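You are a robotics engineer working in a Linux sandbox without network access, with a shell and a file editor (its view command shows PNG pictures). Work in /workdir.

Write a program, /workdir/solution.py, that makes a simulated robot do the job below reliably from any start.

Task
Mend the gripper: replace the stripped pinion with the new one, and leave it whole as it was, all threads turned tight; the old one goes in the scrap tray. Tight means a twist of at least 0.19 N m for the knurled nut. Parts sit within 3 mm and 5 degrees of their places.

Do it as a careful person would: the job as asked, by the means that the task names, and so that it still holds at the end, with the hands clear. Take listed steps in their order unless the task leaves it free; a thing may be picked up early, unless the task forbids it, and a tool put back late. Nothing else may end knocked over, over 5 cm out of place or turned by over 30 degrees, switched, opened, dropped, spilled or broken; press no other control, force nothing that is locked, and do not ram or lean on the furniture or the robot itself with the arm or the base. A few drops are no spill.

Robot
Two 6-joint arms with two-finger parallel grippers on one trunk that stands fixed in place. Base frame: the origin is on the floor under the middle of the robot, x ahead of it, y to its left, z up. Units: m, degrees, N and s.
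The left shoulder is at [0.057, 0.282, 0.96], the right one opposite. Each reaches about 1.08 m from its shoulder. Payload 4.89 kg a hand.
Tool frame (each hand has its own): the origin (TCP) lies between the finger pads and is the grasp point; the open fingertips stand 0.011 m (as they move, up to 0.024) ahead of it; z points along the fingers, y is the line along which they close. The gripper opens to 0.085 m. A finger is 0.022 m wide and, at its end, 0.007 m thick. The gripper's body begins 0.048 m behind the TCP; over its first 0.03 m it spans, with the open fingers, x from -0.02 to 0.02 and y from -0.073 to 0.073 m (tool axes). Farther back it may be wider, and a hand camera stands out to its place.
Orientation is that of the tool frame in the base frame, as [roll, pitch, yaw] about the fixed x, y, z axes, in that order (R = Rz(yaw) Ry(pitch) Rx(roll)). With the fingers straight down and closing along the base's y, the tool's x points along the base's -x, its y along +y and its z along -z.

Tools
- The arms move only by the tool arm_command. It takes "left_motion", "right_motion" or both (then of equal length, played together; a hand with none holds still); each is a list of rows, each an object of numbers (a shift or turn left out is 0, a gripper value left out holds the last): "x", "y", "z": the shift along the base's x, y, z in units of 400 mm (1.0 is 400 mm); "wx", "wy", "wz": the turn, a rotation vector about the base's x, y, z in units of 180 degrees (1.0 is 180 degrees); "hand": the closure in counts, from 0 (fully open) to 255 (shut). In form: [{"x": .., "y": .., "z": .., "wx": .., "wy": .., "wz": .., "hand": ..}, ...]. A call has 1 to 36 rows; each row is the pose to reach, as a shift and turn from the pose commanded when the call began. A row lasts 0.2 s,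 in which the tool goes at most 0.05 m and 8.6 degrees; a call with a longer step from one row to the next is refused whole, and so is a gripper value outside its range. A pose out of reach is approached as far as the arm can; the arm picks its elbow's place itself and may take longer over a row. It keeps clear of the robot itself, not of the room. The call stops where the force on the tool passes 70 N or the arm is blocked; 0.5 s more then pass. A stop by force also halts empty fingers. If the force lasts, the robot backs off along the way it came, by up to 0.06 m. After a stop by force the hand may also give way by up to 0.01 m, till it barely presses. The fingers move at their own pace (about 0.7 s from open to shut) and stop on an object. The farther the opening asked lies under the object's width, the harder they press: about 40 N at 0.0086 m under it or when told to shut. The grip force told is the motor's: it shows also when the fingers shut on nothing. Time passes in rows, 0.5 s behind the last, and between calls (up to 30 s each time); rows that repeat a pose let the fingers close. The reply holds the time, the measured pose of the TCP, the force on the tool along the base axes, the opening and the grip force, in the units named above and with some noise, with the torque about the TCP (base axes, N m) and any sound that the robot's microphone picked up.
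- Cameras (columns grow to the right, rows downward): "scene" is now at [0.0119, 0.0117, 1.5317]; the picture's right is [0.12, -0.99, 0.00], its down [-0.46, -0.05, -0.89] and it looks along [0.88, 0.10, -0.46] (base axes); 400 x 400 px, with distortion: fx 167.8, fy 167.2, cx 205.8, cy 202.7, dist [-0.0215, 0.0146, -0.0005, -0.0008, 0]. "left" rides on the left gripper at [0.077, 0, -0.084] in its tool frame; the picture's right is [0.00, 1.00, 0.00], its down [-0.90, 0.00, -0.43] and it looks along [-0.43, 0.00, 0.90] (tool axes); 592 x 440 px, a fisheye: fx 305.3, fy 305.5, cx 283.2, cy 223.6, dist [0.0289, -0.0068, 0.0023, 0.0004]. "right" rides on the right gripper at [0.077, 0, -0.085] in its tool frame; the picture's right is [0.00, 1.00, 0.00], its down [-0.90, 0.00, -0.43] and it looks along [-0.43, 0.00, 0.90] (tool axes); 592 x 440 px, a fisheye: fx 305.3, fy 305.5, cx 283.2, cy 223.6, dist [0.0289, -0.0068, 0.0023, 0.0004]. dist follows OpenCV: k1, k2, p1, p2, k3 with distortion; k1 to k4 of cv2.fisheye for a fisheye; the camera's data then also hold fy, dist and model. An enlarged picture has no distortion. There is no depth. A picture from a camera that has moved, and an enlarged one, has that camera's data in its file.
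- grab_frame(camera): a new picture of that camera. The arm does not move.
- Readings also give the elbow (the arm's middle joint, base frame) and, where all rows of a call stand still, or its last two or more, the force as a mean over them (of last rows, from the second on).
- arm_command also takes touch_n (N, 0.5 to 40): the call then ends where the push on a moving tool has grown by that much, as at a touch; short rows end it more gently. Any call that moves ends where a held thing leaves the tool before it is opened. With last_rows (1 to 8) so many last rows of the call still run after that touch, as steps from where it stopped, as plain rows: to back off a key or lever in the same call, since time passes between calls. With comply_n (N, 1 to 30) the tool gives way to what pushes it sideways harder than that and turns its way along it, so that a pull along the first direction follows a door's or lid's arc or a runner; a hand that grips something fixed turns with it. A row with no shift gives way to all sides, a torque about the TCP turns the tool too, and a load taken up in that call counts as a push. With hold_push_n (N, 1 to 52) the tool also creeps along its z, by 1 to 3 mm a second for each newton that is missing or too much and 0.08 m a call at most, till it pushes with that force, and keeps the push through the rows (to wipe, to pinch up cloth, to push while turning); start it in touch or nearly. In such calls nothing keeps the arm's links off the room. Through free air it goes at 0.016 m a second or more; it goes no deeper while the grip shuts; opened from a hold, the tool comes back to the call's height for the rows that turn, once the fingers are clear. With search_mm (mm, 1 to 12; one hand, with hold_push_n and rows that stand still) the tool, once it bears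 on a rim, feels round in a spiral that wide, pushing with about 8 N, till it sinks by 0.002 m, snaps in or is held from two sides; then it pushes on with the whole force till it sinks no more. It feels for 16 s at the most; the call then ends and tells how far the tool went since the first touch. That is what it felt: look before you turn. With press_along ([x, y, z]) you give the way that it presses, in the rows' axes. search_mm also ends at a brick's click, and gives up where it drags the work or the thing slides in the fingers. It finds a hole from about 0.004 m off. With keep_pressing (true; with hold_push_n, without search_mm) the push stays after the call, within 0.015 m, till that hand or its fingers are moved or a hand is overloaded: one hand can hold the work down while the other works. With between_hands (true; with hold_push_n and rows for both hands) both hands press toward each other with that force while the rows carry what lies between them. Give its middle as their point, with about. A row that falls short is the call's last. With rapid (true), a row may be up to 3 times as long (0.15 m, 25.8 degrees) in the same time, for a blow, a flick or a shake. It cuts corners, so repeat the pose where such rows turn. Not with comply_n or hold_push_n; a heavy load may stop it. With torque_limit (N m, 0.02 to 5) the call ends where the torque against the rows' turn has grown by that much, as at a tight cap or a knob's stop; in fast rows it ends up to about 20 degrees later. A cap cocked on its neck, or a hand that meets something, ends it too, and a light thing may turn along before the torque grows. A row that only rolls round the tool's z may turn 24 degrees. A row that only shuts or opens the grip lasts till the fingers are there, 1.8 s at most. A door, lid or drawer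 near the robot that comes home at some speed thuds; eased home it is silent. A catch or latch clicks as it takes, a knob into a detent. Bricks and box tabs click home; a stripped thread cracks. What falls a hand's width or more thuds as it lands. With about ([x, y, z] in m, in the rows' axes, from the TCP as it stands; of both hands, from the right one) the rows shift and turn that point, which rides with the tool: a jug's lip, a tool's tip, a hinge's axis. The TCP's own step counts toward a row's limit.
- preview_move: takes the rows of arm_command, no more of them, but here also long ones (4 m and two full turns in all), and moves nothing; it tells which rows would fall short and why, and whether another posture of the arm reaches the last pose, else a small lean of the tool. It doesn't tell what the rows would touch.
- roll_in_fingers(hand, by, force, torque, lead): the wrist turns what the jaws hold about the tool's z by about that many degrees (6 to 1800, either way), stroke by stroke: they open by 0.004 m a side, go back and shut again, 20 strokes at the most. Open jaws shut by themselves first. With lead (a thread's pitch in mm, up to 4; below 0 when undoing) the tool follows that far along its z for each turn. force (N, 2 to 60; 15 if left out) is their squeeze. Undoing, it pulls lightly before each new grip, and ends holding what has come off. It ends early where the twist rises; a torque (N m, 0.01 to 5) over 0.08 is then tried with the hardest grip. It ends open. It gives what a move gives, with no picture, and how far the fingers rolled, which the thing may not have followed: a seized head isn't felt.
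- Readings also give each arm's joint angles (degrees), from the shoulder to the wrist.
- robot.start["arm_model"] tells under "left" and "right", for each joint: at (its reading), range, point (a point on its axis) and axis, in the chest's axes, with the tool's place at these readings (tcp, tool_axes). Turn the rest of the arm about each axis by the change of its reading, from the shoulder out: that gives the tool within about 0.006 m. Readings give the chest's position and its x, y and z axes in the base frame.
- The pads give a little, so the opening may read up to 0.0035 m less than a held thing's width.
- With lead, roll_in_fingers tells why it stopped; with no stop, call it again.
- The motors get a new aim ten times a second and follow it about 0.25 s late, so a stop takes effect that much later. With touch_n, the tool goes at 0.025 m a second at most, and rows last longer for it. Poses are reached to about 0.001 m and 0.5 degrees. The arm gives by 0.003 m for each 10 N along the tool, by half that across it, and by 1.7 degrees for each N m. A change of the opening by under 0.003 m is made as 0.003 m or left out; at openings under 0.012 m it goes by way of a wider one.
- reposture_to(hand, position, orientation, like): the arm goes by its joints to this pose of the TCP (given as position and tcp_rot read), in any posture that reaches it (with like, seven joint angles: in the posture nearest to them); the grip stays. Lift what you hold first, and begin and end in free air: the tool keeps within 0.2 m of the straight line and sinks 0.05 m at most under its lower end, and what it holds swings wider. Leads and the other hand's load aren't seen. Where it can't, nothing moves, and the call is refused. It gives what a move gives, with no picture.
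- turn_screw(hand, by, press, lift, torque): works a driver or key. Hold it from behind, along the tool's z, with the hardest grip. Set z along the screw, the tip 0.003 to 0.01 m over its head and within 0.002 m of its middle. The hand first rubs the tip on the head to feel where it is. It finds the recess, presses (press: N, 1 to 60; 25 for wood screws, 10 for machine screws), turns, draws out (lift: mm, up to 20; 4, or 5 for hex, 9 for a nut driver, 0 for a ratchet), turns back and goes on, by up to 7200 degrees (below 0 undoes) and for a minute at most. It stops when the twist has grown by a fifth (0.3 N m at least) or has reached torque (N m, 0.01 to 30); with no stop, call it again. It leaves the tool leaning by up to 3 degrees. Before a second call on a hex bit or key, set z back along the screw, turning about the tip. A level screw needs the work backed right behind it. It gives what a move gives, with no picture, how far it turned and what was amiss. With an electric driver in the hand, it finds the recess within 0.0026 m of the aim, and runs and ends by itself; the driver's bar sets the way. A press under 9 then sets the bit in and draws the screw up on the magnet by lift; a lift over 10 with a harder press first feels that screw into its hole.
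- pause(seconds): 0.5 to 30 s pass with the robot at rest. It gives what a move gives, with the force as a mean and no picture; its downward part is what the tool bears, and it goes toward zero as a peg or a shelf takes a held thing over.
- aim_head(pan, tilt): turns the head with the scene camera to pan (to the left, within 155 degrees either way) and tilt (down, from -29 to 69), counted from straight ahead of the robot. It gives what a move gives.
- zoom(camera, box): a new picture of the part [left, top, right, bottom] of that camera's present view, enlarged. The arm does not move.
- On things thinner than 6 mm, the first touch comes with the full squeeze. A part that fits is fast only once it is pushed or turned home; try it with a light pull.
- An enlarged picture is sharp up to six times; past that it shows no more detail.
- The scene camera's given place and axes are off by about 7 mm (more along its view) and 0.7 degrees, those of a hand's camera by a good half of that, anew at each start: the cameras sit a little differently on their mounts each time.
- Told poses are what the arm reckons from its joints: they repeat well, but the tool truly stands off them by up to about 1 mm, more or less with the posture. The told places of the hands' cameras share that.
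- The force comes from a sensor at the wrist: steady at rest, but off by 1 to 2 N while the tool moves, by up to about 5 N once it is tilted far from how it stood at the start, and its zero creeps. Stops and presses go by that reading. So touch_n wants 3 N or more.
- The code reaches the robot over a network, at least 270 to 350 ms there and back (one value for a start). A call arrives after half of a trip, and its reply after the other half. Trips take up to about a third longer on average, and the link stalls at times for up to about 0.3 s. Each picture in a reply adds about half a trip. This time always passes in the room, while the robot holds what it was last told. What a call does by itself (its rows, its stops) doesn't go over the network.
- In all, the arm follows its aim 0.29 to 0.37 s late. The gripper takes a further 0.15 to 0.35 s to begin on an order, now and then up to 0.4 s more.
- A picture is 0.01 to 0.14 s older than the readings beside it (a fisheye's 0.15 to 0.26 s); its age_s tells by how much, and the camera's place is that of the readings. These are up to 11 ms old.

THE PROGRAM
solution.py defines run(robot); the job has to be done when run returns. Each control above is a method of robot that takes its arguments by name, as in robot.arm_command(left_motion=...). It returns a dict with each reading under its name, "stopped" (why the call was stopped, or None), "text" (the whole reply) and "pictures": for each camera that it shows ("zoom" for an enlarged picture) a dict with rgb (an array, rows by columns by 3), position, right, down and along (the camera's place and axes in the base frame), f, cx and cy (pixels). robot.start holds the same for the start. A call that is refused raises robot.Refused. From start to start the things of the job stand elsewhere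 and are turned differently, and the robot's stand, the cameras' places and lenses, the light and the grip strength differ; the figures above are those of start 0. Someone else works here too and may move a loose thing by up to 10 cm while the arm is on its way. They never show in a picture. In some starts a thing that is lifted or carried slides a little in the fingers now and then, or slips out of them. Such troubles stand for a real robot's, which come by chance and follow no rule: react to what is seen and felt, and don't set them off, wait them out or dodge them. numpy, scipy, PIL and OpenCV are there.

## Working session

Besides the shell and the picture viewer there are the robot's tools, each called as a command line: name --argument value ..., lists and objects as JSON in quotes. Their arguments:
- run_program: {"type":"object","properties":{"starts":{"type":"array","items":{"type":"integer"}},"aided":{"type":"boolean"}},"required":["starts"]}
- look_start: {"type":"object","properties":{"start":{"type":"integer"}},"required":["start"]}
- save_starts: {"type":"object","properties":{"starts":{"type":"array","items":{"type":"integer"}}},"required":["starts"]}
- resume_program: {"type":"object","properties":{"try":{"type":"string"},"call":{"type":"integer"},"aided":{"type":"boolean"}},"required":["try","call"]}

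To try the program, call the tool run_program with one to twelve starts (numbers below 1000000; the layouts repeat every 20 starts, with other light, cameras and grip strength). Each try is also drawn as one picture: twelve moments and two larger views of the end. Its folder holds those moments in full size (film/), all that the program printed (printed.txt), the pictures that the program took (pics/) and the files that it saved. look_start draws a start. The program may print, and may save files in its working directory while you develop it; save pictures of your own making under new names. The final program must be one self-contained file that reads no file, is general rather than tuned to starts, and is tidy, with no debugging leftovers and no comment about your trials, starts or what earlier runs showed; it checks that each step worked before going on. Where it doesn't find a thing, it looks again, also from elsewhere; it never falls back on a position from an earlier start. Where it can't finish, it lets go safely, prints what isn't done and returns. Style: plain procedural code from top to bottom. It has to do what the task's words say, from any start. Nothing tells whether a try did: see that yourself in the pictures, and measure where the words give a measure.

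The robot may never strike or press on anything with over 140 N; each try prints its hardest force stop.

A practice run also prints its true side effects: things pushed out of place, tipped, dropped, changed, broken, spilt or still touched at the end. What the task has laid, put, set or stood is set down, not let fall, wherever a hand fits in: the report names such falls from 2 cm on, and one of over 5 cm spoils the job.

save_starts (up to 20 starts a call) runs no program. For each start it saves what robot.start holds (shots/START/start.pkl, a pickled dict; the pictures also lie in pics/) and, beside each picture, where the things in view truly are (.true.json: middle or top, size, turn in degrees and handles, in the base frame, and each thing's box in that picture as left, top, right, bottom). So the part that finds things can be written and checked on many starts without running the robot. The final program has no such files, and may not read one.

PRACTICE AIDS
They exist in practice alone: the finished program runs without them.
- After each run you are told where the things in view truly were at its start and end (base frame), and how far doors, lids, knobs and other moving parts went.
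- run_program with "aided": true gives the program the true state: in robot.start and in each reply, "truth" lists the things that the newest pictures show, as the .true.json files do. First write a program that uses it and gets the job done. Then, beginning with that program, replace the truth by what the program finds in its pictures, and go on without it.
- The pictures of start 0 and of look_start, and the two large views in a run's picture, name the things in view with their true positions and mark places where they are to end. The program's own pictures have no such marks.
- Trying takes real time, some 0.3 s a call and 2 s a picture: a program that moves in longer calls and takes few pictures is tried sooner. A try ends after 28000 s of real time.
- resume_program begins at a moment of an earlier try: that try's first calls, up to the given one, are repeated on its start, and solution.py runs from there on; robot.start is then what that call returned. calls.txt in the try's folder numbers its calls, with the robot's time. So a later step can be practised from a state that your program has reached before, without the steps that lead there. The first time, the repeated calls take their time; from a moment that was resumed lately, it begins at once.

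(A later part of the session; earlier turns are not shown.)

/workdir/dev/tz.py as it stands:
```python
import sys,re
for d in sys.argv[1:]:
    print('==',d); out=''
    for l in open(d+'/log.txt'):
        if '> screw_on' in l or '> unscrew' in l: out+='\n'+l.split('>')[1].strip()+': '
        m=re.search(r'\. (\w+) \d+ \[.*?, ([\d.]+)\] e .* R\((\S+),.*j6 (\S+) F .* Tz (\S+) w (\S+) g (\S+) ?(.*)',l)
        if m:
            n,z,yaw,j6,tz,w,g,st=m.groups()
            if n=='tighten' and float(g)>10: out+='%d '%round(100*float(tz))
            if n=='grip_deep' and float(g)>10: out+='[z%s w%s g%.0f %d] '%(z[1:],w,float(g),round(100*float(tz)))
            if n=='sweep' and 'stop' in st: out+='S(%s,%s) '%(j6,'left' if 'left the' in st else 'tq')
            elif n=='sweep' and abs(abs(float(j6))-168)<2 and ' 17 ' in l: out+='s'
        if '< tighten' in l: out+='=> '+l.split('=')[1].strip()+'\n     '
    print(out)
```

run_program --starts '[68,69,60,72,73,74,75,76,77,78,79,88]' --aided true

```text
start 68: the program ran to its end; ended at 842 s after 358 calls; force stops 0; side effects: none; picture: runs/032_start68/film.png
truly, at the start (base frame, m): rack jaw middle [0.784, 0.11, 0.817], turned -90.0 degrees; rack jaw middle [0.77, 0.09, 0.817], turned 90.0 degrees; new pinion middle [0.759, -0.082, 0.754], turned -99.0 degrees; shaft bracket middle [0.777, 0.1, 0.823], turned -90.0 degrees; knurled nut middle [0.736, 0.1, 0.83], turned -90.0 degrees; knurled nut middle [0.818, 0.1, 0.83], turned -90.0 degrees; stripped pinion middle [0.777, 0.099, 0.795], turned 0.0 degrees; grip scrap top [0.777, 0.29, 0.744], turned -90.0 degrees; motor driver middle [0.722, 0.475, 0.758], turned -90.0 degrees; planet gear middle [0.727, -0.217, 0.755], turned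 -90.0 degrees; range sensor middle [0.792, 0.43, 0.763], turned -90.0 degrees; scrap tray middle [0.777, 0.29, 0.749], turned -90.0 degrees; control board middle [0.737, 0.545, 0.758], turned -90.0 degrees; planet gear middle [0.807, -0.217, 0.755], turned -90.0 degrees; spares tray middle [0.759, -0.082, 0.749], turned -99.0 degrees; beacon middle [0.807, 0.52, 0.762], turned -90.0 degrees
truly, at the end (base frame, m): rack jaw middle [0.784, 0.11, 0.817], turned -89.0 degrees; rack jaw middle [0.77, 0.09, 0.817], turned 90.0 degrees; new pinion middle [0.777, 0.1, 0.795], turned 179.0 degrees; brass collar middle [0.777, 0.1, 0.811], turned -91.0 degrees; shaft bracket middle [0.777, 0.1, 0.823], turned -90.0 degrees; knurled nut middle [0.736, 0.1, 0.83], turned 68.0 degrees; knurled nut middle [0.818, 0.1, 0.83], turned 83.0 degrees; stripped pinion middle [0.768, 0.281, 0.754], turned 79.0 degrees; grip scrap top [0.777, 0.29, 0.744], turned -90.0 degrees; motor driver middle [0.722, 0.475, 0.758], turned -90.0 degrees; hand knob middle [0.72, -0.415, 0.758], turned 0.0 degrees
The gripper is mended and the stripped pinion is in the scrap tray.

start 69: the program ran to its end; ended at 804 s after 357 calls; force stops 0; side effects: none; picture: runs/032_start69/film.png
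truly, at the start (base frame, m): rack jaw middle [0.784, 0.06, 0.817], turned -90.0 degrees; rack jaw middle [0.77, 0.04, 0.817], turned 90.0 degrees; new pinion middle [0.728, -0.139, 0.754], turned -68.0 degrees; shaft bracket middle [0.777, 0.05, 0.823], turned -90.0 degrees; knurled nut middle [0.736, 0.05, 0.83], turned -90.0 degrees; grip scrap top [0.777, 0.24, 0.744], turned -90.0 degrees; planet gear middle [0.727, -0.267, 0.755], turned -90.0 degrees; spares tray middle [0.728, -0.139, 0.749], turned -68.0 degrees; planet gear middle [0.807, -0.267, 0.755], turned -90.0 degrees; motor driver middle [0.722, 0.425, 0.758], turned -90.0 degrees; range sensor middle [0.792, 0.38, 0.763], turned -90.0 degrees; control board middle [0.737, 0.495, 0.758], turned -90.0 degrees; ring gear board middle [0.807, -0.365, 0.744], turned -90.0 degrees; hand knob middle [0.72, -0.465, 0.758], turned 0.0 degrees; scrap tray middle [0.777, 0.24, 0.749], turned -90.0 degrees; gripper body middle [0.777, 0.05, 0.785], turned -90.0 degrees
truly, at the end (base frame, m): rack jaw middle [0.784, 0.061, 0.817], turned -90.0 degrees; rack jaw middle [0.77, 0.039, 0.817], turned 90.0 degrees; new pinion middle [0.777, 0.05, 0.795], turned -152.0 degrees; brass collar middle [0.777, 0.05, 0.811], turned -90.0 degrees; shaft bracket middle [0.776, 0.05, 0.823], turned 90.0 degrees; knurled nut middle [0.736, 0.05, 0.83], turned 108.0 degrees; knurled nut middle [0.818, 0.05, 0.83], turned 105.0 degrees; stripped pinion middle [0.768, 0.23, 0.754], turned 75.0 degrees; grip scrap top [0.777, 0.24, 0.744], turned -90.0 degrees; hand knob middle [0.72, -0.465, 0.758], turned 0.0 degrees; motor driver middle [0.722, 0.425, 0.758], turned -90.0 degrees
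The gripper is mended and the stripped pinion is in the scrap tray.

start 60: the program ran to its end; ended at 895 s after 405 calls; force stops 0; side effects: none; picture: runs/032_start60/film.png
truly, at the start (base frame, m): rack jaw middle [0.884, 0.06, 0.817], turned -90.0 degrees; rack jaw middle [0.87, 0.04, 0.817], turned 90.0 degrees; new pinion middle [0.811, -0.096, 0.754], turned -94.0 degrees; shaft bracket middle [0.877, 0.05, 0.823], turned -90.0 degrees; grip scrap top [0.877, 0.24, 0.744], turned -90.0 degrees; planet gear middle [0.827, -0.267, 0.755], turned -90.0 degrees; spares tray middle [0.811, -0.096, 0.749], turned -94.0 degrees; motor driver middle [0.822, 0.425, 0.758], turned -90.0 degrees; hand knob middle [0.82, -0.465, 0.758], turned 0.0 degrees; planet gear middle [0.907, -0.267, 0.755], turned -90.0 degrees; control board middle [0.837, 0.495, 0.758], turned -90.0 degrees; ring gear board middle [0.907, -0.365, 0.744], turned -90.0 degrees
truly, at the end (base frame, m): rack jaw middle [0.884, 0.061, 0.817], turned -90.0 degrees; rack jaw middle [0.87, 0.04, 0.817], turned 90.0 degrees; new pinion middle [0.877, 0.05, 0.795], turned 179.0 degrees; brass collar middle [0.877, 0.05, 0.811], turned -90.0 degrees; shaft bracket middle [0.877, 0.051, 0.823], turned -90.0 degrees; knurled nut middle [0.836, 0.05, 0.83], turned 94.0 degrees; knurled nut middle [0.918, 0.05, 0.83], turned 98.0 degrees; stripped pinion middle [0.868, 0.233, 0.754], turned 76.0 degrees; grip scrap top [0.877, 0.24, 0.744], turned -90.0 degrees
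The gripper is mended and the stripped pinion is in the scrap tray.

start 72: the program ran to its end; ended at 874 s after 376 calls; force stops 0; side effects: none; picture: runs/032_start72/film.png
truly, at the start (base frame, m): rack jaw middle [0.784, 0.01, 0.817], turned -90.0 degrees; rack jaw middle [0.77, -0.01, 0.817], turned 90.0 degrees; new pinion middle [0.736, -0.203, 0.754], turned -85.0 degrees; shaft bracket middle [0.777, 0.0, 0.823], turned -90.0 degrees; knurled nut middle [0.736, 0.0, 0.83], turned -90.0 degrees; knurled nut middle [0.818, 0.0, 0.83], turned -90.0 degrees; stripped pinion middle [0.777, -0.001, 0.795], turned 0.0 degrees; grip scrap top [0.777, 0.19, 0.744], turned -90.0 degrees; planet gear middle [0.727, -0.317, 0.755], turned -90.0 degrees; motor driver middle [0.722, 0.375, 0.758], turned -90.0 degrees; spares tray middle [0.736, -0.203, 0.749], turned -85.0 degrees; scrap tray middle [0.777, 0.19, 0.749], turned -90.0 degrees; planet gear middle [0.807, -0.317, 0.755], turned -90.0 degrees; range sensor middle [0.792, 0.33, 0.763], turned -90.0 degrees; control board middle [0.737, 0.445, 0.758], turned -90.0 degrees; ring gear board middle [0.807, -0.415, 0.744], turned -90.0 degrees
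truly, at the end (base frame, m): rack jaw middle [0.784, 0.01, 0.817], turned -90.0 degrees; rack jaw middle [0.77, -0.011, 0.817], turned 90.0 degrees; new pinion middle [0.777, 0.0, 0.795], turned 0.0 degrees; brass collar middle [0.777, -0.001, 0.811], turned -89.0 degrees; shaft bracket middle [0.777, 0.0, 0.823], turned -90.0 degrees; knurled nut middle [0.736, 0.0, 0.83], turned 80.0 degrees; knurled nut middle [0.818, 0.0, 0.83], turned 74.0 degrees; stripped pinion middle [0.765, 0.181, 0.754], turned -49.0 degrees; grip scrap top [0.777, 0.19, 0.744], turned -90.0 degrees; hand knob middle [0.72, -0.515, 0.758], turned 0.0 degrees
The gripper is mended and the stripped pinion is in the scrap tray.

start 73: the program ran to its end; ended at 862 s after 390 calls; force stops 0; side effects: none; picture: runs/032_start73/film.png
truly, at the start (base frame, m): rack jaw middle [0.884, -0.09, 0.817], turned -90.0 degrees; rack jaw middle [0.87, -0.11, 0.817], turned 90.0 degrees; new pinion middle [0.866, -0.259, 0.754], turned -99.0 degrees; shaft bracket middle [0.877, -0.1, 0.823], turned -90.0 degrees; knurled nut middle [0.918, -0.1, 0.83], turned -90.0 degrees; grip scrap top [0.877, 0.09, 0.744], turned -90.0 degrees; planet gear middle [0.827, -0.417, 0.755], turned -90.0 degrees; spares tray middle [0.866, -0.259, 0.749], turned -99.0 degrees; planet gear middle [0.907, -0.417, 0.755], turned -90.0 degrees; gripper body middle [0.877, -0.1, 0.785], turned -90.0 degrees; motor driver middle [0.822, 0.275, 0.758], turned -90.0 degrees; scrap tray middle [0.877, 0.09, 0.749], turned -90.0 degrees; range sensor middle [0.892, 0.23, 0.763], turned -90.0 degrees
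truly, at the end (base frame, m): rack jaw middle [0.884, -0.089, 0.817], turned -90.0 degrees; rack jaw middle [0.87, -0.11, 0.817], turned 90.0 degrees; new pinion middle [0.877, -0.1, 0.795], turned -24.0 degrees; brass collar middle [0.877, -0.1, 0.811], turned -90.0 degrees; shaft bracket middle [0.876, -0.1, 0.823], turned -90.0 degrees; knurled nut middle [0.836, -0.1, 0.83], turned 99.0 degrees; knurled nut middle [0.918, -0.1, 0.83], turned 33.0 degrees; stripped pinion middle [0.863, 0.079, 0.754], turned -58.0 degrees; grip scrap top [0.877, 0.09, 0.744], turned -90.0 degrees
Trying again: the fingers missed the far nut.
The gripper is mended and the stripped pinion is in the scrap tray.

start 74: the program ran to its end; ended at 898 s after 397 calls; force stops 0; side effects: none; picture: runs/032_start74/film.png
truly, at the start (base frame, m): rack jaw middle [0.884, 0.06, 0.817], turned -90.0 degrees; rack jaw middle [0.87, 0.04, 0.817], turned 90.0 degrees; new pinion middle [0.875, -0.126, 0.754], turned -97.0 degrees; shaft bracket middle [0.877, 0.05, 0.823], turned -90.0 degrees; knurled nut middle [0.836, 0.05, 0.83], turned -90.0 degrees; knurled nut middle [0.918, 0.05, 0.83], turned -90.0 degrees; stripped pinion middle [0.877, 0.049, 0.795], turned 0.0 degrees; grip scrap top [0.877, 0.24, 0.744], turned -90.0 degrees; motor driver middle [0.822, 0.425, 0.758], turned -90.0 degrees; control board middle [0.837, 0.495, 0.758], turned -90.0 degrees; range sensor middle [0.892, 0.38, 0.763], turned -90.0 degrees; scrap tray middle [0.877, 0.24, 0.749], turned -90.0 degrees; beacon middle [0.907, 0.47, 0.762], turned -90.0 degrees; battery pack middle [0.842, 0.57, 0.758], turned -90.0 degrees; module board middle [0.907, 0.47, 0.744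], turned -90.0 degrees; rover wheel middle [0.982, 0.377, 0.756], turned -90.0 degrees
truly, at the end (base frame, m): rack jaw middle [0.884, 0.061, 0.817], turned -90.0 degrees; rack jaw middle [0.87, 0.04, 0.817], turned 90.0 degrees; new pinion middle [0.877, 0.05, 0.795], turned -154.0 degrees; brass collar middle [0.877, 0.05, 0.811], turned -88.0 degrees; shaft bracket middle [0.877, 0.05, 0.823], turned -90.0 degrees; knurled nut middle [0.836, 0.05, 0.83], turned 106.0 degrees; knurled nut middle [0.918, 0.05, 0.83], turned 106.0 degrees; stripped pinion middle [0.869, 0.233, 0.754], turned 77.0 degrees; grip scrap top [0.877, 0.24, 0.744], turned -90.0 degrees
Trying again: the bracket slipped out of the fingers.
Trying again: the fingers missed the collar.
The gripper is mended and the stripped pinion is in the scrap tray.

start 75: the program ran to its end; ended at 805 s after 355 calls; force stops 0; side effects: none; picture: runs/032_start75/film.png
truly, at the start (base frame, m): rack jaw middle [0.884, -0.09, 0.817], turned -90.0 degrees; rack jaw middle [0.87, -0.11, 0.817], turned 90.0 degrees; new pinion middle [0.868, -0.3, 0.754], turned -93.0 degrees; shaft bracket middle [0.877, -0.1, 0.823], turned -90.0 degrees; grip scrap top [0.877, 0.09, 0.744], turned -90.0 degrees; planet gear middle [0.827, -0.417, 0.755], turned -90.0 degrees
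truly, at the end (base frame, m): rack jaw middle [0.884, -0.09, 0.817], turned -90.0 degrees; rack jaw middle [0.87, -0.111, 0.817], turned 90.0 degrees; new pinion middle [0.877, -0.101, 0.795], turned 0.0 degrees; brass collar middle [0.877, -0.101, 0.811], turned -90.0 degrees; shaft bracket middle [0.877, -0.1, 0.823], turned -90.0 degrees; knurled nut middle [0.836, -0.1, 0.83], turned 109.0 degrees; knurled nut middle [0.918, -0.1, 0.83], turned 48.0 degrees; stripped pinion middle [0.863, 0.08, 0.754], turned -58.0 degrees; grip scrap top [0.877, 0.09, 0.744], turned -90.0 degrees
The gripper is mended and the stripped pinion is in the scrap tray.

start 76: the program ran to its end; ended at 847 s after 363 calls; force stops 0; side effects: none; picture: runs/032_start76/film.png
truly, at the start (base frame, m): rack jaw middle [0.734, 0.01, 0.817], turned -90.0 degrees; rack jaw middle [0.72, -0.01, 0.817], turned 90.0 degrees; new pinion middle [0.661, -0.158, 0.754], turned -74.0 degrees; shaft bracket middle [0.727, 0.0, 0.823], turned -90.0 degrees; knurled nut middle [0.686, 0.0, 0.83], turned -90.0 degrees; grip scrap top [0.727, 0.19, 0.744], turned -90.0 degrees; scrap tray middle [0.727, 0.19, 0.749], turned -90.0 degrees; motor driver middle [0.672, 0.375, 0.758], turned -90.0 degrees; range sensor middle [0.742, 0.33, 0.763], turned -90.0 degrees; gripper body middle [0.727, 0.0, 0.785], turned -90.0 degrees; spares tray middle [0.661, -0.158, 0.749], turned -74.0 degrees; planet gear middle [0.677, -0.317, 0.755], turned -90.0 degrees; control board middle [0.687, 0.445, 0.758], turned -90.0 degrees; beacon middle [0.757, 0.42, 0.762], turned -90.0 degrees; rover wheel middle [0.832, 0.327, 0.756], turned -90.0 degrees; planet gear middle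 [0.757, -0.317, 0.755], turned -90.0 degrees
truly, at the end (base frame, m): rack jaw middle [0.734, 0.011, 0.817], turned -90.0 degrees; rack jaw middle [0.72, -0.011, 0.817], turned 90.0 degrees; new pinion middle [0.727, 0.0, 0.795], turned 28.0 degrees; brass collar middle [0.727, 0.0, 0.811], turned -89.0 degrees; shaft bracket middle [0.726, 0.0, 0.823], turned -90.0 degrees; knurled nut middle [0.686, 0.0, 0.83], turned 70.0 degrees; knurled nut middle [0.768, 0.0, 0.83], turned 79.0 degrees; stripped pinion middle [0.714, 0.181, 0.754], turned -47.0 degrees; grip scrap top [0.727, 0.19, 0.744], turned -90.0 degrees; hand knob middle [0.67, -0.515, 0.758], turned 0.0 degrees; control board middle [0.687, 0.445, 0.758], turned -90.0 degrees; battery pack middle [0.692, 0.52, 0.758], turned -90.0 degrees; motor driver middle [0.672, 0.375, 0.758], turned -90.0 degrees; planet gear middle [0.677, -0.317, 0.755], turned -90.0 degrees
The gripper is mended and the stripped pinion is in the scrap tray.

start 77: the program ran to its end; ended at 819 s after 356 calls; force stops 0; side effects: none; picture: runs/032_start77/film.png
truly, at the start (base frame, m): rack jaw middle [0.884, 0.06, 0.817], turned -90.0 degrees; rack jaw middle [0.87, 0.04, 0.817], turned 90.0 degrees; new pinion middle [0.859, -0.143, 0.754], turned -70.0 degrees; shaft bracket middle [0.877, 0.05, 0.823], turned -90.0 degrees; knurled nut middle [0.836, 0.05, 0.83], turned -90.0 degrees; knurled nut middle [0.918, 0.05, 0.83], turned -90.0 degrees; stripped pinion middle [0.877, 0.049, 0.795], turned 0.0 degrees; grip scrap top [0.877, 0.24, 0.744], turned -90.0 degrees; planet gear middle [0.827, -0.267, 0.755], turned -90.0 degrees; hand knob middle [0.82, -0.465, 0.758],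 turned 0.0 degrees; planet gear middle [0.907, -0.267, 0.755], turned -90.0 degrees; ring gear board middle [0.907, -0.365, 0.744], turned -90.0 degrees; ring gear middle [0.935, -0.412, 0.755], turned -90.0 degrees; spares tray middle [0.859, -0.143, 0.749], turned -70.0 degrees; planet gear middle [0.987, -0.267, 0.755], turned -90.0 degrees; drive base middle [0.932, -0.61, 0.783], turned -90.0 degrees
truly, at the end (base frame, m): rack jaw middle [0.884, 0.06, 0.817], turned -90.0 degrees; rack jaw middle [0.87, 0.039, 0.817], turned 91.0 degrees; new pinion middle [0.876, 0.05, 0.795], turned -128.0 degrees; brass collar middle [0.877, 0.05, 0.811], turned -90.0 degrees; shaft bracket middle [0.878, 0.05, 0.823], turned -90.0 degrees; knurled nut middle [0.836, 0.05, 0.83], turned 82.0 degrees; knurled nut middle [0.918, 0.05, 0.83], turned 104.0 degrees; stripped pinion middle [0.869, 0.231, 0.754], turned 77.0 degrees; grip scrap top [0.877, 0.24, 0.744], turned -90.0 degrees
The gripper is mended and the stripped pinion is in the scrap tray.

start 78: the program ran to its end; ended at 829 s after 371 calls; force stops 0; side effects: none; picture: runs/032_start78/film.png
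truly, at the start (base frame, m): rack jaw middle [0.784, 0.06, 0.817], turned -90.0 degrees; rack jaw middle [0.77, 0.04, 0.817], turned 90.0 degrees; new pinion middle [0.773, -0.129, 0.754], turned -88.0 degrees; shaft bracket middle [0.777, 0.05, 0.823], turned -90.0 degrees; knurled nut middle [0.736, 0.05, 0.83], turned -90.0 degrees; stripped pinion middle [0.777, 0.049, 0.795], turned 0.0 degrees; grip scrap top [0.777, 0.24, 0.744], turned -90.0 degrees; scrap tray middle [0.777, 0.24, 0.749], turned -90.0 degrees; motor driver middle [0.722, 0.425, 0.758], turned -90.0 degrees; planet gear middle [0.727, -0.267, 0.755], turned -90.0 degrees; range sensor middle [0.792, 0.38, 0.763], turned -90.0 degrees; spares tray middle [0.773, -0.129, 0.749], turned -88.0 degrees; gripper body middle [0.777, 0.05, 0.785], turned -90.0 degrees; planet gear middle [0.807, -0.267, 0.755], turned -90.0 degrees; control board middle [0.737, 0.495, 0.758], turned -90.0 degrees; beacon middle [0.807, 0.47, 0.762], turned -90.0 degrees
truly, at the end (base frame, m): rack jaw middle [0.784, 0.061, 0.817], turned -90.0 degrees; rack jaw middle [0.77, 0.04, 0.817], turned 91.0 degrees; new pinion middle [0.776, 0.05, 0.795], turned -180.0 degrees; brass collar middle [0.777, 0.05, 0.811], turned -90.0 degrees; shaft bracket middle [0.776, 0.049, 0.823], turned 90.0 degrees; knurled nut middle [0.736, 0.05, 0.83], turned 99.0 degrees; knurled nut middle [0.818, 0.05, 0.83], turned 71.0 degrees; stripped pinion middle [0.768, 0.231, 0.754], turned 75.0 degrees; grip scrap top [0.777, 0.24, 0.744], turned -90.0 degrees; hand knob middle [0.72, -0.465, 0.758], turned 0.0 degrees; motor driver middle [0.722, 0.425, 0.758], turned -90.0 degrees
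The gripper is mended and the stripped pinion is in the scrap tray.

start 79: the program ran to its end; ended at 766 s after 355 calls; force stops 0; side effects: none; picture: runs/032_start79/film.png
truly, at the start (base frame, m): rack jaw middle [0.734, 0.06, 0.817], turned -90.0 degrees; rack jaw middle [0.72, 0.04, 0.817], turned 90.0 degrees; new pinion middle [0.71, -0.131, 0.754], turned -78.0 degrees; shaft bracket middle [0.727, 0.05, 0.823], turned -90.0 degrees; knurled nut middle [0.686, 0.05, 0.83], turned -90.0 degrees; knurled nut middle [0.768, 0.05, 0.83], turned -90.0 degrees; stripped pinion middle [0.727, 0.049, 0.795], turned 0.0 degrees; grip scrap top [0.727, 0.24, 0.744], turned -90.0 degrees; planet gear middle [0.677, -0.267, 0.755], turned -90.0 degrees; spares tray middle [0.71, -0.131, 0.749], turned -78.0 degrees; planet gear middle [0.757, -0.267, 0.755], turned -90.0 degrees; motor driver middle [0.672, 0.425, 0.758], turned -90.0 degrees; planet gear middle [0.837, -0.267, 0.755], turned -90.0 degrees; range sensor middle [0.742, 0.38, 0.763], turned -90.0 degrees; scrap tray middle [0.727, 0.24, 0.749], turned -90.0 degrees; ring gear board middle [0.757, -0.365, 0.744], turned -90.0 degrees
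truly, at the end (base frame, m): rack jaw middle [0.734, 0.061, 0.817], turned -89.0 degrees; rack jaw middle [0.72, 0.04, 0.817], turned 90.0 degrees; new pinion middle [0.727, 0.05, 0.795], turned -180.0 degrees; brass collar middle [0.727, 0.05, 0.811], turned -90.0 degrees; shaft bracket middle [0.727, 0.05, 0.823], turned 90.0 degrees; knurled nut middle [0.686, 0.05, 0.83], turned 113.0 degrees; knurled nut middle [0.768, 0.05, 0.83], turned 69.0 degrees; stripped pinion middle [0.718, 0.233, 0.754], turned 74.0 degrees; grip scrap top [0.727, 0.24, 0.744], turned -90.0 degrees; hand knob middle [0.67, -0.465, 0.758], turned 0.0 degrees; motor driver middle [0.672, 0.425, 0.758], turned -90.0 degrees; control board middle [0.687, 0.495, 0.758], turned -90.0 degrees; battery pack middle [0.692, 0.57, 0.758], turned -90.0 degrees
The gripper is mended and the stripped pinion is in the scrap tray.

start 88: the program ran to its end; ended at 846 s after 361 calls; force stops 0; side effects: none; picture: runs/032_start88/film.png
truly, at the start (base frame, m): rack jaw middle [0.784, 0.11, 0.817], turned -90.0 degrees; rack jaw middle [0.77, 0.09, 0.817], turned 90.0 degrees; new pinion middle [0.759, -0.082, 0.754], turned -99.0 degrees; shaft bracket middle [0.777, 0.1, 0.823], turned -90.0 degrees; knurled nut middle [0.736, 0.1, 0.83], turned -90.0 degrees; grip scrap top [0.777, 0.29, 0.744], turned -90.0 degrees; planet gear middle [0.727, -0.217, 0.755], turned -90.0 degrees; spares tray middle [0.759, -0.082, 0.749], turned -99.0 degrees; planet gear middle [0.807, -0.217, 0.755], turned -90.0 degrees; hand knob middle [0.72, -0.415, 0.758], turned 0.0 degrees; ring gear board middle [0.807, -0.315, 0.744], turned -90.0 degrees; scrap tray middle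 [0.777, 0.29, 0.749], turned -90.0 degrees; motor driver middle [0.722, 0.475, 0.758], turned -90.0 degrees; range sensor middle [0.792, 0.43, 0.763], turned -90.0 degrees; ring gear middle [0.835, -0.362, 0.755], turned -90.0 degrees; planet gear middle [0.887, -0.217, 0.755], turned -90.0 degrees
truly, at the end (base frame, m): rack jaw middle [0.784, 0.11, 0.817], turned -89.0 degrees; rack jaw middle [0.77, 0.09, 0.817], turned 90.0 degrees; new pinion middle [0.777, 0.1, 0.795], turned -179.0 degrees; shaft bracket middle [0.777, 0.1, 0.823], turned 90.0 degrees; knurled nut middle [0.736, 0.1, 0.83], turned 72.0 degrees; knurled nut middle [0.818, 0.1, 0.83], turned 86.0 degrees; stripped pinion middle [0.767, 0.281, 0.754], turned 79.0 degrees; grip scrap top [0.777, 0.29, 0.744], turned -90.0 degrees; motor driver middle [0.722, 0.475, 0.758], turned -90.0 degrees; hand knob middle [0.72, -0.415, 0.758], turned 0.0 degrees
The gripper is mended and the stripped pinion is in the scrap tray.
```

```bash
cd /workdir; cat > dev/sum.sh <<'E'
#!/bin/bash
# probes per peg, mesh probes, tighten results, nut-top, force stops by touch
for r in /workdir/runs/$1*; do echo -n "${r##*start}: "; awk '/> onto_peg/{m=1;n=0} (m||k)&&/< probe/{n++} /(<|!) onto_peg/{m=0; printf "p%d ", n} /> mesh_with_racks/{k=1;n=0} k&&/ \. mesh_with_racks 33/{printf "ROCK "} k&&/ \. fit_part|! mesh/{k=0; printf "m%d ", n} /< tighten/{printf "t%s ", $NF} /< feel_nut_top/{printf "h%.1f ", $NF} /> search/{s++} /> examine/{e++} END{print "search", s, "exam", e}' $r/log.txt; done
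E
chmod +x dev/sum.sh; dev/sum.sh 032; python3 dev/tz.py runs/032_start73 runs/032_start75 | grep -A1 "screw_on(far"
```

```text
60: h0.2 p1 m6 p1 p1 p1 t0.04 t0.32 h-0.2 p1 t0.33 h-0.2 search 1 exam 1
68: h0.3 p1 m1 p1 p1 p1 t0.38 h0.1 p1 t0.33 h0.1 search 1 exam 1
69: h-0.7 p1 m1 p1 p1 p1 t0.3 h-0.1 p1 t0.34 h-0.0 search 1 exam 1
72: h-0.2 p1 m1 p1 p1 p1 t0.34 h0.3 p1 t0.31 h0.2 search 1 exam 1
73: h-0.8 p1 m1 p1 p1 p1 t0.33 h-0.2 p1 t0.31 h-0.1 search 2 exam 2
74: h0.3 p1 m1 p1 p1 p1 t0.36 h-0.5 p1 t0.32 h-0.0 search 2 exam 2
75: h-0.1 p1 m1 p1 p1 p1 t0.34 h-0.1 p1 t0.34 h0.1 search 1 exam 1
76: h0.0 p1 m3 p1 p1 p1 t0.3 h-0.1 p1 t0.37 h-0.0 search 1 exam 1
77: h-0.2 p1 m1 p1 p1 p1 t0.36 h-0.2 p1 t0.3 h-0.0 search 1 exam 1
78: h-0.3 p1 m1 p1 p1 p1 t0.41 h-0.0 p1 t0.34 h0.2 search 1 exam 1
79: h0.5 p1 m1 p1 p1 p1 t0.36 h-0.2 p1 t0.3 h-0.0 search 1 exam 1
88: h0.4 p1 m2 p1 p1 p1 t0.3 h0.3 p1 t0.32 h0.0 search 1 exam 1
screw_on(far nut): ssssssS(-23,tq) [z26.9 w24.9 g38 2] 9 16 14 23 26 29 [z27.2 w24.9 g38 -2] 28 19 18 17 30 38 [z26.7 w24.9 g38 6] 34 => 0.33
     
--
screw_on(far nut): ssssssS(-8,tq) [z27.4 w24.8 g36 -2] 1 12 20 16 8 16 [z27.5 w24.5 g36 -1] 29 31 36 45 => 0.34
     
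```

```bash
cd /workdir && ls dev dev/src && cat dev/build.sh && wc -l dev/src/*
```

```text
dev:
base.py
build.sh
ctx.sh
e1.py
e2.py
e3.py
e4.py
e5.py
e6.py
e7.py
e8.py
e9.py
ed.py
g4.py
g5.py
g6.py
geo1.py
geo2.py
geo3.py
hs.sh
main.py
mkstate.py
mont.py
mounts.pkl
mounts2.pkl
off.py
parts
restore.py
rs.sh
show.sh
sim
src
src_v1
src_v2
state1.py
state110.py
state110b.py
state110n.py
state42.py
sum.sh
t1.py
t10.py
t11.py
t12.py
t13.py
t14.py
t15.py
t16.py
t2.py
t3.py
t4.py
t5.py
t6.py
t7.py
t8.py
t9.py
tr0.py
tr1.py
tz.py
vis0.py
wrap.py
x1.py
x2.py
x3.py
x4.py
x5.py

dev/src:
1_head.py
2_shapes.py
3_vision.py
4_motion.py
5_seeing.py
6_handling.py
7_nuts.py
8_job.py
#!/bin/bash
# build.sh final | build.sh dev [extra files]
cd /workdir/dev
cat src/[1-9]*.py > main.py
if [ "$1" = final ]; then cp main.py ../solution.py; else shift; cat main.py wrap.py "$@" > ../solution.py; fi
python3 -m py_compile ../solution.py && python3 -m pyflakes main.py 2>/dev/null; wc -l main.py
   87 dev/src/1_head.py
   54 dev/src/2_shapes.py
  192 dev/src/3_vision.py
  142 dev/src/4_motion.py
  188 dev/src/5_seeing.py
  427 dev/src/6_handling.py
  108 dev/src/7_nuts.py
  143 dev/src/8_job.py
 1341 total
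```

```bash
cd /workdir && cat dev/src/1_head.py dev/src/2_*.py dev/src/3_*.py
```

```text
"""Mend the model gripper: take it apart, swap the stripped pinion for the spare and build it up again.

Lengths are in mm and angles in degrees. A pose is a place and a matrix whose columns are its axes.
The hand's pose is that of the point between its fingertips, with z pointing back along the fingers.
A part's pose is that of the middle of its underside.
"""
from itertools import product

import cv2
import numpy as np
from scipy.ndimage import gaussian_filter, maximum_filter
from scipy.spatial.transform import Rotation

UP = np.array([0.0, 0.0, 1.0])
LEVEL = np.eye(3)
FLIP = np.diag([-1.0, 1.0, -1.0])
FINGERTIP = 23.6
CAMERA_PLACE = np.array([-77.0, 0.0, 108.1])
CAMERA_AXES = np.array([[0.0, 1.0, 0.0], [0.9026, 0.0, 0.4305], [0.4305, 0.0, -0.9026]])
TABLE = 740.0   # the table's usual height; it is measured by touch
CLEAR = 135.0   # fingertips this far above the table pass over the model, with any part in them
STROKE = 336.0  # one sweep of the wrist
ARC = 12.0      # how far a deep grip on a nut can turn either way between the flanges
PROBE = 5.5     # how far a part is lowered to try whether it goes on
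TIGHT = 0.19    # N m
SURE = 0.2      # a part that scores this much has been recognised; half of it will do for want of a better find

job = {}


class Mishap(Exception):
    """A step went wrong in a way that another attempt may put right."""


# ---------------------------------------------------------------- geometry

def turn(vector):
    return Rotation.from_rotvec(vector, degrees=True).as_matrix()


def rz(angle):
    return turn([0, 0, angle])


def ry(angle):
    return turn([0, angle, 0])


def yaw_of(axes):
    return np.degrees(np.arctan2(axes[1, 0] - axes[0, 1], axes[0, 0] + axes[1, 1]))


def tilt_of(axes):
    return np.degrees(np.arccos(np.clip(axes[2, 2], -1, 1)))


def wrap(angle, period=360):
    return (angle + period / 2) % period - period / 2


def grid(xs, ys, z=0.0):
    x, y = np.meshgrid(xs, ys, indexing="ij")
    return np.stack([x, y, np.full(x.shape, float(z))], axis=-1)


def ring(radius, z, x=0.0, wall=False, count=40):
    """Edge samples of a level circle. A sample is a point, the edge's direction and the way it faces."""
    angles = np.linspace(0, 2 * np.pi, count, endpoint=False)
    out = np.c_[np.cos(angles), np.sin(angles), 0 * angles]
    return np.stack([radius * out + [x, 0, z], np.cross(UP, out), out if wall else 0 * out + UP], axis=1)


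def line(start, end, count, facing=UP):
    way = np.subtract(end, start)
    share = (np.arange(count)[:, None] + 0.5) / count
    return np.stack([start + share * way, 0 * share + way / np.linalg.norm(way), 0 * share + facing], axis=1)


def put(edges, place, axes=LEVEL):
    moved = edges @ axes.T
    moved[:, 0] += place
    return moved


def around(pieces, times):
    return np.concatenate([put(piece, 0, rz(360 * k / times)) for k in range(times) for piece in pieces])


# ---------------------------------------------------------------- the model gripper's parts

NUT = np.concatenate([ring(12.25, 14), ring(12.16, 5.75, wall=True), ring(3.3, 13.8, count=16)])
COLLAR = np.concatenate([ring(7.47, 9.85), ring(7.47, 0, wall=True), ring(4.0, 10.2, count=20)])
TEETH = around([line((12.2, s * 1.75, 9.8), (15.2, s * 1.2, 9.2), 3, (0.9, 0, 0.45)) for s in (-1, 1)]
               + [line((13, s * 1.72, 0.6), (15.4, s * 0.7, 0.6), 2, (1, 0, -0.2)) for s in (-1, 1)], 14)
PINION = np.concatenate([ring(8.95, 20.85), ring(4.0, 21, count=20), ring(9, 10, wall=True), TEETH])
PLATE = around([ring(3.8, 6, count=7), line((-24.5, 16, 13.1), (24.5, 16, 13.1), 16),
                line((-24.5, 13.55, 13.1), (24.5, 13.55, 13.1), 16), line((27, 16, 6), (52, 16, 6), 8),
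                line((27, -16, 6), (52, -16, 6), 8), line((51.9, -16, 0.7), (51.9, 16, 0.7), 12, (1, 0, 0)),
                line((-52, 16, 0.7), (52, 16, 0.7), 30, (0, 1, 0))], 2)
BRACKET = np.concatenate([PLATE, around([ring(3.8, 6, 41, count=16), line((51.9, -16, 6), (51.9, 16, 6), 12)], 2)])
WHOLE = np.concatenate([put(PLATE, 77 * UP), around([put(NUT, (41, 0, 83))], 2)])
BLOCK = around([line((55.05, -62, 16.5), (55.05, 62, 16.5), 24), line((-52, 65.3, 16.5), (52, 65.3, 16.5), 20),
                line((30.3, -58, 51.3), (30.3, 58, 51.3), 16), line((-28, 61.8, 51.3), (28, 61.8, 51.3), 10),
                line((24.4, -26, 54.9), (24.4, 34, 54.9), 20), ring(2.95, 82, count=7)], 2)
POSTS = around([ring(7.04, 77.1, 41)], 2)

# Boxes that the block fills, each as its lowest and its highest corner; the other half is the same, turned round.
HALF_BLOCK = np.array([[(0, -65, 0), (55, 65, 17)], [(0, -62, 42), (30, 62, 52)], [(30, -12, 0), (52, 12, 24)],
                       [(34, -7, 0), (48, 7, 77)], [(38, -3, 77), (44, 3, 92)], [(-10, 39, 52), (8, 50, 112)]], float)
BLOCK_BOXES = np.concatenate([HALF_BLOCK, np.sort(HALF_BLOCK * [-1, -1, 1], axis=1)])

# seat: the part's place on the block. peg: the height at which it comes free. grip: the fingertips' height on it.
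PARTS = {
    "near nut": dict(shape=NUT, seat=(-41, 0, 83), peg=91.5, size=(25, 25, 14), width=24.6, grip=5.5, colour="black"),
    "far nut": dict(shape=NUT, seat=(41, 0, 83), peg=91.5, size=(25, 25, 14), width=24.6, grip=5.5, colour="black"),
    "bracket": dict(shape=BRACKET, seat=(0, 0, 77), peg=91.5, size=(104, 32, 13), width=31.8, grip=2.5, colour="gold"),
    "collar": dict(shape=COLLAR, seat=(0, 0, 65.8), peg=83, size=(15, 15, 10), width=14.4, grip=2.5, colour="gold"),
    "old pinion": dict(shape=PINION, seat=(0, 0, 44.7), peg=83, size=(31, 31, 21), width=17.3, grip=13, colour="brown"),
    "new pinion": dict(shape=PINION, seat=(0, 0, 44.7), peg=83, size=(31, 31, 21), width=17.3, grip=13, colour="ivory"),
}
# The round parts as stacks of drums, each with radius, bottom and top, and their bores' radii.
DRUMS = {"nut": ([(12.25, 5.75, 14), (7.2, 0, 5.75)], 3.3), "collar": ([(7.47, 0, 10)], 4),
         "pinion": ([(11.5, 0, 10), (9, 10, 21)], 3.5)}
GEAR = around([line((12, s * 1.75, z), (15.4, s * 0.7, z), 1) for s in (-1, 1) for z in (0.4, 9.6)]
              + [line((15.8, s * 0.5, 1), (15.8, s * 0.5, 9), 2) for s in (-1, 1)], 14)
PARKING = {"near nut": (-94, -45), "far nut": (-94, 5), "collar": (-94, 52), "bracket": (-75, 100),
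           "old pinion": (-94, -45), "new pinion": (-94, -45)}
TOOTH = 360 / 14
RACK_TOP = 55
THREAD_START = 89

# Tones relative to the table's, as middle and spread of log red/green, log blue/green and log brightness.
COLOURS = {
    "table": ((0, 0, -0.15), (0.11, 0.13, 0.55)),
    "black": ((0.1, -0.03, -1.25), (0.2, 0.2, 0.45)),
    "gold": ((0.4, -1.15, -0.5), (0.25, 0.45, 0.8)),
    "brown": ((0.4, -0.55, -0.7), (0.18, 0.22, 0.7)),
    "ivory": ((0.11, -0.14, 0.05), (0.08, 0.09, 0.8)),
    "red": ((1.15, -0.2, -0.6), (0.45, 0.3, 0.8)),
    "green": ((-0.55, -0.55, -0.7), (0.35, 0.3, 0.9)),
}

# ---------------------------------------------------------------- pictures

def mounted(view, mount):
    """The view as seen by a hand camera that is shifted, tilted and scaled by mount from its drawing."""
    return dict(view, eye=view["tip"] + view["hand"] @ (CAMERA_PLACE + mount[:3]),
                axes=CAMERA_AXES @ turn([*mount[3:5], 0]) @ view["hand"].T, f=view["told f"] * (1 + mount[5] / 100))


def pixels(view, points):
    local = (points - view["eye"]) @ view["axes"].T
    return local[..., :2] / np.maximum(local[..., 2:], 1) * view["f"] + view["centre"]


def on_plane(view, pixel, point, normal=UP):
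    way = np.append((pixel - view["centre"]) / view["f"], 1) @ view["axes"]
    return view["eye"] + way * ((point - view["eye"]) @ normal) / (way @ normal)


def sample(image, spots):
    return cv2.remap(image, spots.astype(np.float32), None, cv2.INTER_LINEAR)


def blurred(view):
    if "blurred" not in view["cache"]:
        view["cache"]["blurred"] = cv2.GaussianBlur(view["rgb"].astype(np.float32), (0, 0), 1.4)
    return view["cache"]["blurred"]


def grain(view, sigma):
    """Directions of the picture's edges as doubled-angle vectors, of length near 1 on any clear edge."""
    if sigma not in view["cache"]:
        image = blurred(view)
        gx, gy = cv2.Sobel(image, -1, 1, 0, scale=0.125), cv2.Sobel(image, -1, 0, 1, scale=0.125)
        field = np.dstack([(gx * gx - gy * gy).sum(2), 2 * (gx * gy).sum(2)])
        power = (gx * gx + gy * gy).sum(2)
        noise = 4 * np.median(power) + 0.5 + image.mean(2) / 30
        field /= (np.sqrt(power * cv2.dilate(power, np.ones((5, 5)))) + noise)[..., None]
        view["cache"][sigma] = cv2.GaussianBlur(field, (0, 0), sigma)
    return view["cache"][sigma]


def behind_hand(view, points):
    """Which points the fingers, or the part that they hold, hide from the hand's camera."""
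    x, y, z = ((points - view["tip"]) @ view["hand"]).T
    shrink = CAMERA_PLACE[2] / (CAMERA_PLACE[2] - np.minimum(z, 0))
    x, y = CAMERA_PLACE[0] + (x - CAMERA_PLACE[0]) * shrink, np.abs(y) * shrink
    fingers = (z < 0) & (x > -12) & (y > view["width"] / 2 - 0.5) & (y < view["width"] / 2 + 14 + np.clip(x, 0, 30))
    return fingers | (z < -20) & (x > -view["load"][0]) & (y < view["load"][1])


def trace(view, edges):
    """Where edge samples fall in a picture: pixels, normals, which of them can be seen, and pixels per mm."""
    spots, ahead = pixels(view, np.array([edges[:, 0], edges[:, 0] + 0.1 * edges[:, 1]]))
    normals = (ahead - spots) @ [[0, 1], [-1, 0]]
    normals /= np.linalg.norm(normals, axis=1, keepdims=True) + 1e-9
    sight = view["eye"] - edges[:, 0]
    distance = np.linalg.norm(sight, axis=1)
    inside = ((spots > 4) & (spots < np.array(view["rgb"].shape[1::-1]) - 5)).all(1)
    seen = inside & ((edges[:, 2] * sight).sum(1) > 0.15 * distance) & ~behind_hand(view, edges[:, 0])
    return spots, normals, seen, view["f"] / np.median(distance)


def agreement(view, edges, shifts, blur):
    """How well the picture's edges run along a shape's, for each of some shifts in pixels."""
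    spots, normals, seen, scale = trace(view, edges)
    if seen.sum() < 8:
        return np.zeros(len(shifts))
    field = sample(grain(view, max(round(blur * scale), 1)), shifts[:, None] + spots[seen])
    x, y = normals[seen].T
    return field.reshape(len(shifts), -1) @ np.c_[x * x - y * y, 2 * x * y].ravel().astype(np.float32) / seen.sum()


def slide(view, edges, radius):
    """Slide a shape's outline over the picture; returns the best score and the shift in pixels."""
    step = np.clip(radius / 16, 0.3, 1.2)
    steps = np.arange(-radius, radius + step / 2, step) * trace(view, edges)[3]
    shifts = grid(steps, steps)[..., :2].reshape(-1, 2)
    scores = agreement(view, edges, shifts, 0.6 * step)
    return scores.max(), shifts[scores.argmax()]


def match(view, edges, reach):
    """The picture's edge across each sample: its pixel, the normal in mm per pixel, a weight, and the share that agree."""
    spots, normals, seen, scale = trace(view, edges)
    span = max(int(reach * scale), 3)
    steps = np.arange(-span - 2, span + 3)
    colours = sample(blurred(view), spots[:, None] + steps[:, None] * normals[:, None])
    before, after = colours[:, :-2], colours[:, 2:]
    strength = np.linalg.norm(after - before, axis=2) / np.sqrt((after + before).mean(2) / 50 + 0.4)
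    a, b, c = strength[:, :-2], strength[:, 1:-1], strength[:, 2:]
    merit = ((b >= a) & (b >= c)) * np.minimum(b, 8) * (1 - 0.7 * np.abs(steps[2:-2]) / span)
    best = np.arange(len(spots)), merit.argmax(1)
    offsets = (steps[2:-2] + np.clip(0.5 * (a - c) / np.minimum(a - 2 * b + c, -1e-6), -1, 1))[best]
    weights = seen * (merit[best] > 0) * np.clip((b[best] - 0.7) / 2, 0, 1)
    agree = ((weights > 0.2) & (np.abs(offsets) < max(0.25 * scale, 1.2))).sum() / max(seen.sum(), 20)
    return spots + offsets[:, None] * normals, normals / scale, weights, agree


def misses(pairs, found):
    return np.concatenate([((pixels(view, edges[:, 0]) - spots) * normals).sum(1)
                           for (view, edges), (spots, normals, _, _) in zip(pairs, found)])


def fit(scene, start, spread):
    """Robustly fit the unknowns of scene(unknowns) -> [(view, edges)]; returns them and the share of edges that agree."""
    unknowns, spread = np.array(start, float), np.array(spread, float)
    for reach in (1.2, 0.8, 0.5, 0.5):
        found = [match(view, edges, reach) for view, edges in scene(unknowns)]
        weights = np.concatenate([entry[2] for entry in found]) ** 2
        errors = misses(scene(unknowns), found)
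        slopes = np.array([misses(scene(unknowns + 0.01 * nudge), found) - errors for nudge in np.diag(spread)]) * 100
        step = np.zeros(len(spread))
        for _ in range(8):
            weighted = slopes * weights / ((reach / 4) ** 2 + (errors + step @ slopes) ** 2)
            step = -np.linalg.solve(weighted @ slopes.T + np.eye(len(spread)), weighted @ errors + (unknowns - start) / spread)
        unknowns = unknowns + step * spread
    return unknowns, np.mean([match(view, edges, 0.5)[3] for view, edges in scene(unknowns)])


def spot(view, shape, poses, radius):
    """The best of several guessed poses, each slid in its own level by up to radius; returns score, place and axes."""
    results = []
    for place, axes in poses:
        edges = put(shape, place, axes)
        score, shift = slide(view, edges, radius)
        middle = edges[:, 0].mean(0)
        results.append((score, place + on_plane(view, pixels(view, middle) + shift, middle, axes[:, 2]) - middle, axes))
    return max(results, key=lambda result: result[0])


def locate(view, shape, poses, radius, sink=0.0001, tilt=0.0001):
    """Spot a shape and fit its pose, with some freedom along its z and round its y; returns place, axes and quality."""
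    _, place, axes = spot(view, shape, poses, radius)

    def pose(x):
        return place + axes @ x[:3], axes @ ry(x[3]) @ rz(x[4])

    unknowns, quality = fit(lambda x: [(view, put(shape, *pose(x)))], np.zeros(5), [1, 1, sink, tilt, 1])
    return (*pose(unknowns), quality)


def outline(name, view, middle, axes):
    """The edges of a part in any attitude, as far as the part itself doesn't hide them from the view."""
    place = middle - PARTS[name]["size"][2] / 2 * axes[:, 2]
    if name == "bracket":
        return put(BRACKET[::2], place, axes)
    drums, bore = DRUMS[name.split()[-1]]
    sight = (view["eye"] - middle) @ axes / np.linalg.norm(view["eye"] - middle)
    side = np.cross(UP, sight) / np.hypot(*sight[:2])
    edges = [ring(bore, z, count=12) for z in (0, PARTS[name]["size"][2])] + [GEAR] * ("pinion" in name)
    for radius, bottom, top in drums:
        edges += [ring(radius, z, count=int(2.5 * radius)) for z in (bottom, top)]
        edges += [line(out * side + bottom * UP, out * side + top * UP, 5) for out in (-radius, radius)]
    edges = np.concatenate(edges)
    x, y, z = (edges[:, None, 0] + np.arange(1, 25, 1.5)[:, None] * sight).T
    hidden = sum((np.hypot(x, y) < radius - 0.1) & (z > bottom + 0.4) & (z < top - 0.4) for radius, bottom, top in drums)
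    edges[:, 2] = np.outer(~hidden.any(0), sight)
    return put(edges, place, axes)


def best_poses(views, name, poses, floor, step, count):
    """Shift each guessed pose of a part through space to suit all views; returns score, middle and axes, best first."""
    steps = step * np.arange(-count, count + 1)
    offsets = np.concatenate([grid(steps, steps, 2 * z).reshape(-1, 3) for z in steps])
    results = []
    for middle, axes in poses:
        scores = np.zeros(len(offsets))
        for view in views:
            edges = outline(name, view, middle, axes)
            scores += agreement(view, edges, pixels(view, middle + offsets) - pixels(view, middle), 0.6 * step)
        scores[edges[:, 0, 2].min() + offsets[:, 2] < floor - 1.5 - step] = -1
        results.append((scores.max() / len(views), middle + offsets[scores.argmax()], axes))
    return sorted(results, key=lambda result: -result[0])


def any_pose(views, name, near, floor):
    """The pose of a part that lies in any attitude near a point and above a floor; returns score, middle and axes."""
    if name == "bracket":
        attitudes = [rz(yaw) @ ry(pitch) @ turn([bank, 0, 0])
                     for yaw in range(-90, 90, 5) for pitch in range(-45, 46, 15) for bank in range(-40, 41, 20)]
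    else:
        attitudes = [rz(yaw) @ ry(tilt) @ rz(spin) for tilt in range(0, 91 if name == "collar" else 181, 15)
                     for yaw in np.arange(0, 360, 15 / max(np.sin(np.radians(tilt)), 0.01))
                     for spin in (np.arange(0, TOOTH, 9) if "pinion" in name else [0])]
    results = best_poses(views, name, [(near, axes) for axes in attitudes], floor, 2.8 if name == "bracket" else 1.4, 6)
    for keep, size, step in ((30, 5, 0.9), (12, 3, 0.6), (6, 1.5, 0.4)):
        nudges = [turn(size * way) for way in (0 * UP, *LEVEL, *-LEVEL)]
        results = [best_poses(views, name, [(middle, axes @ nudge) for nudge in nudges], floor, step, 2)[0]
                   for _, middle, axes in results[:keep]]
        results.sort(key=lambda result: -result[0])
    return results[0]
```

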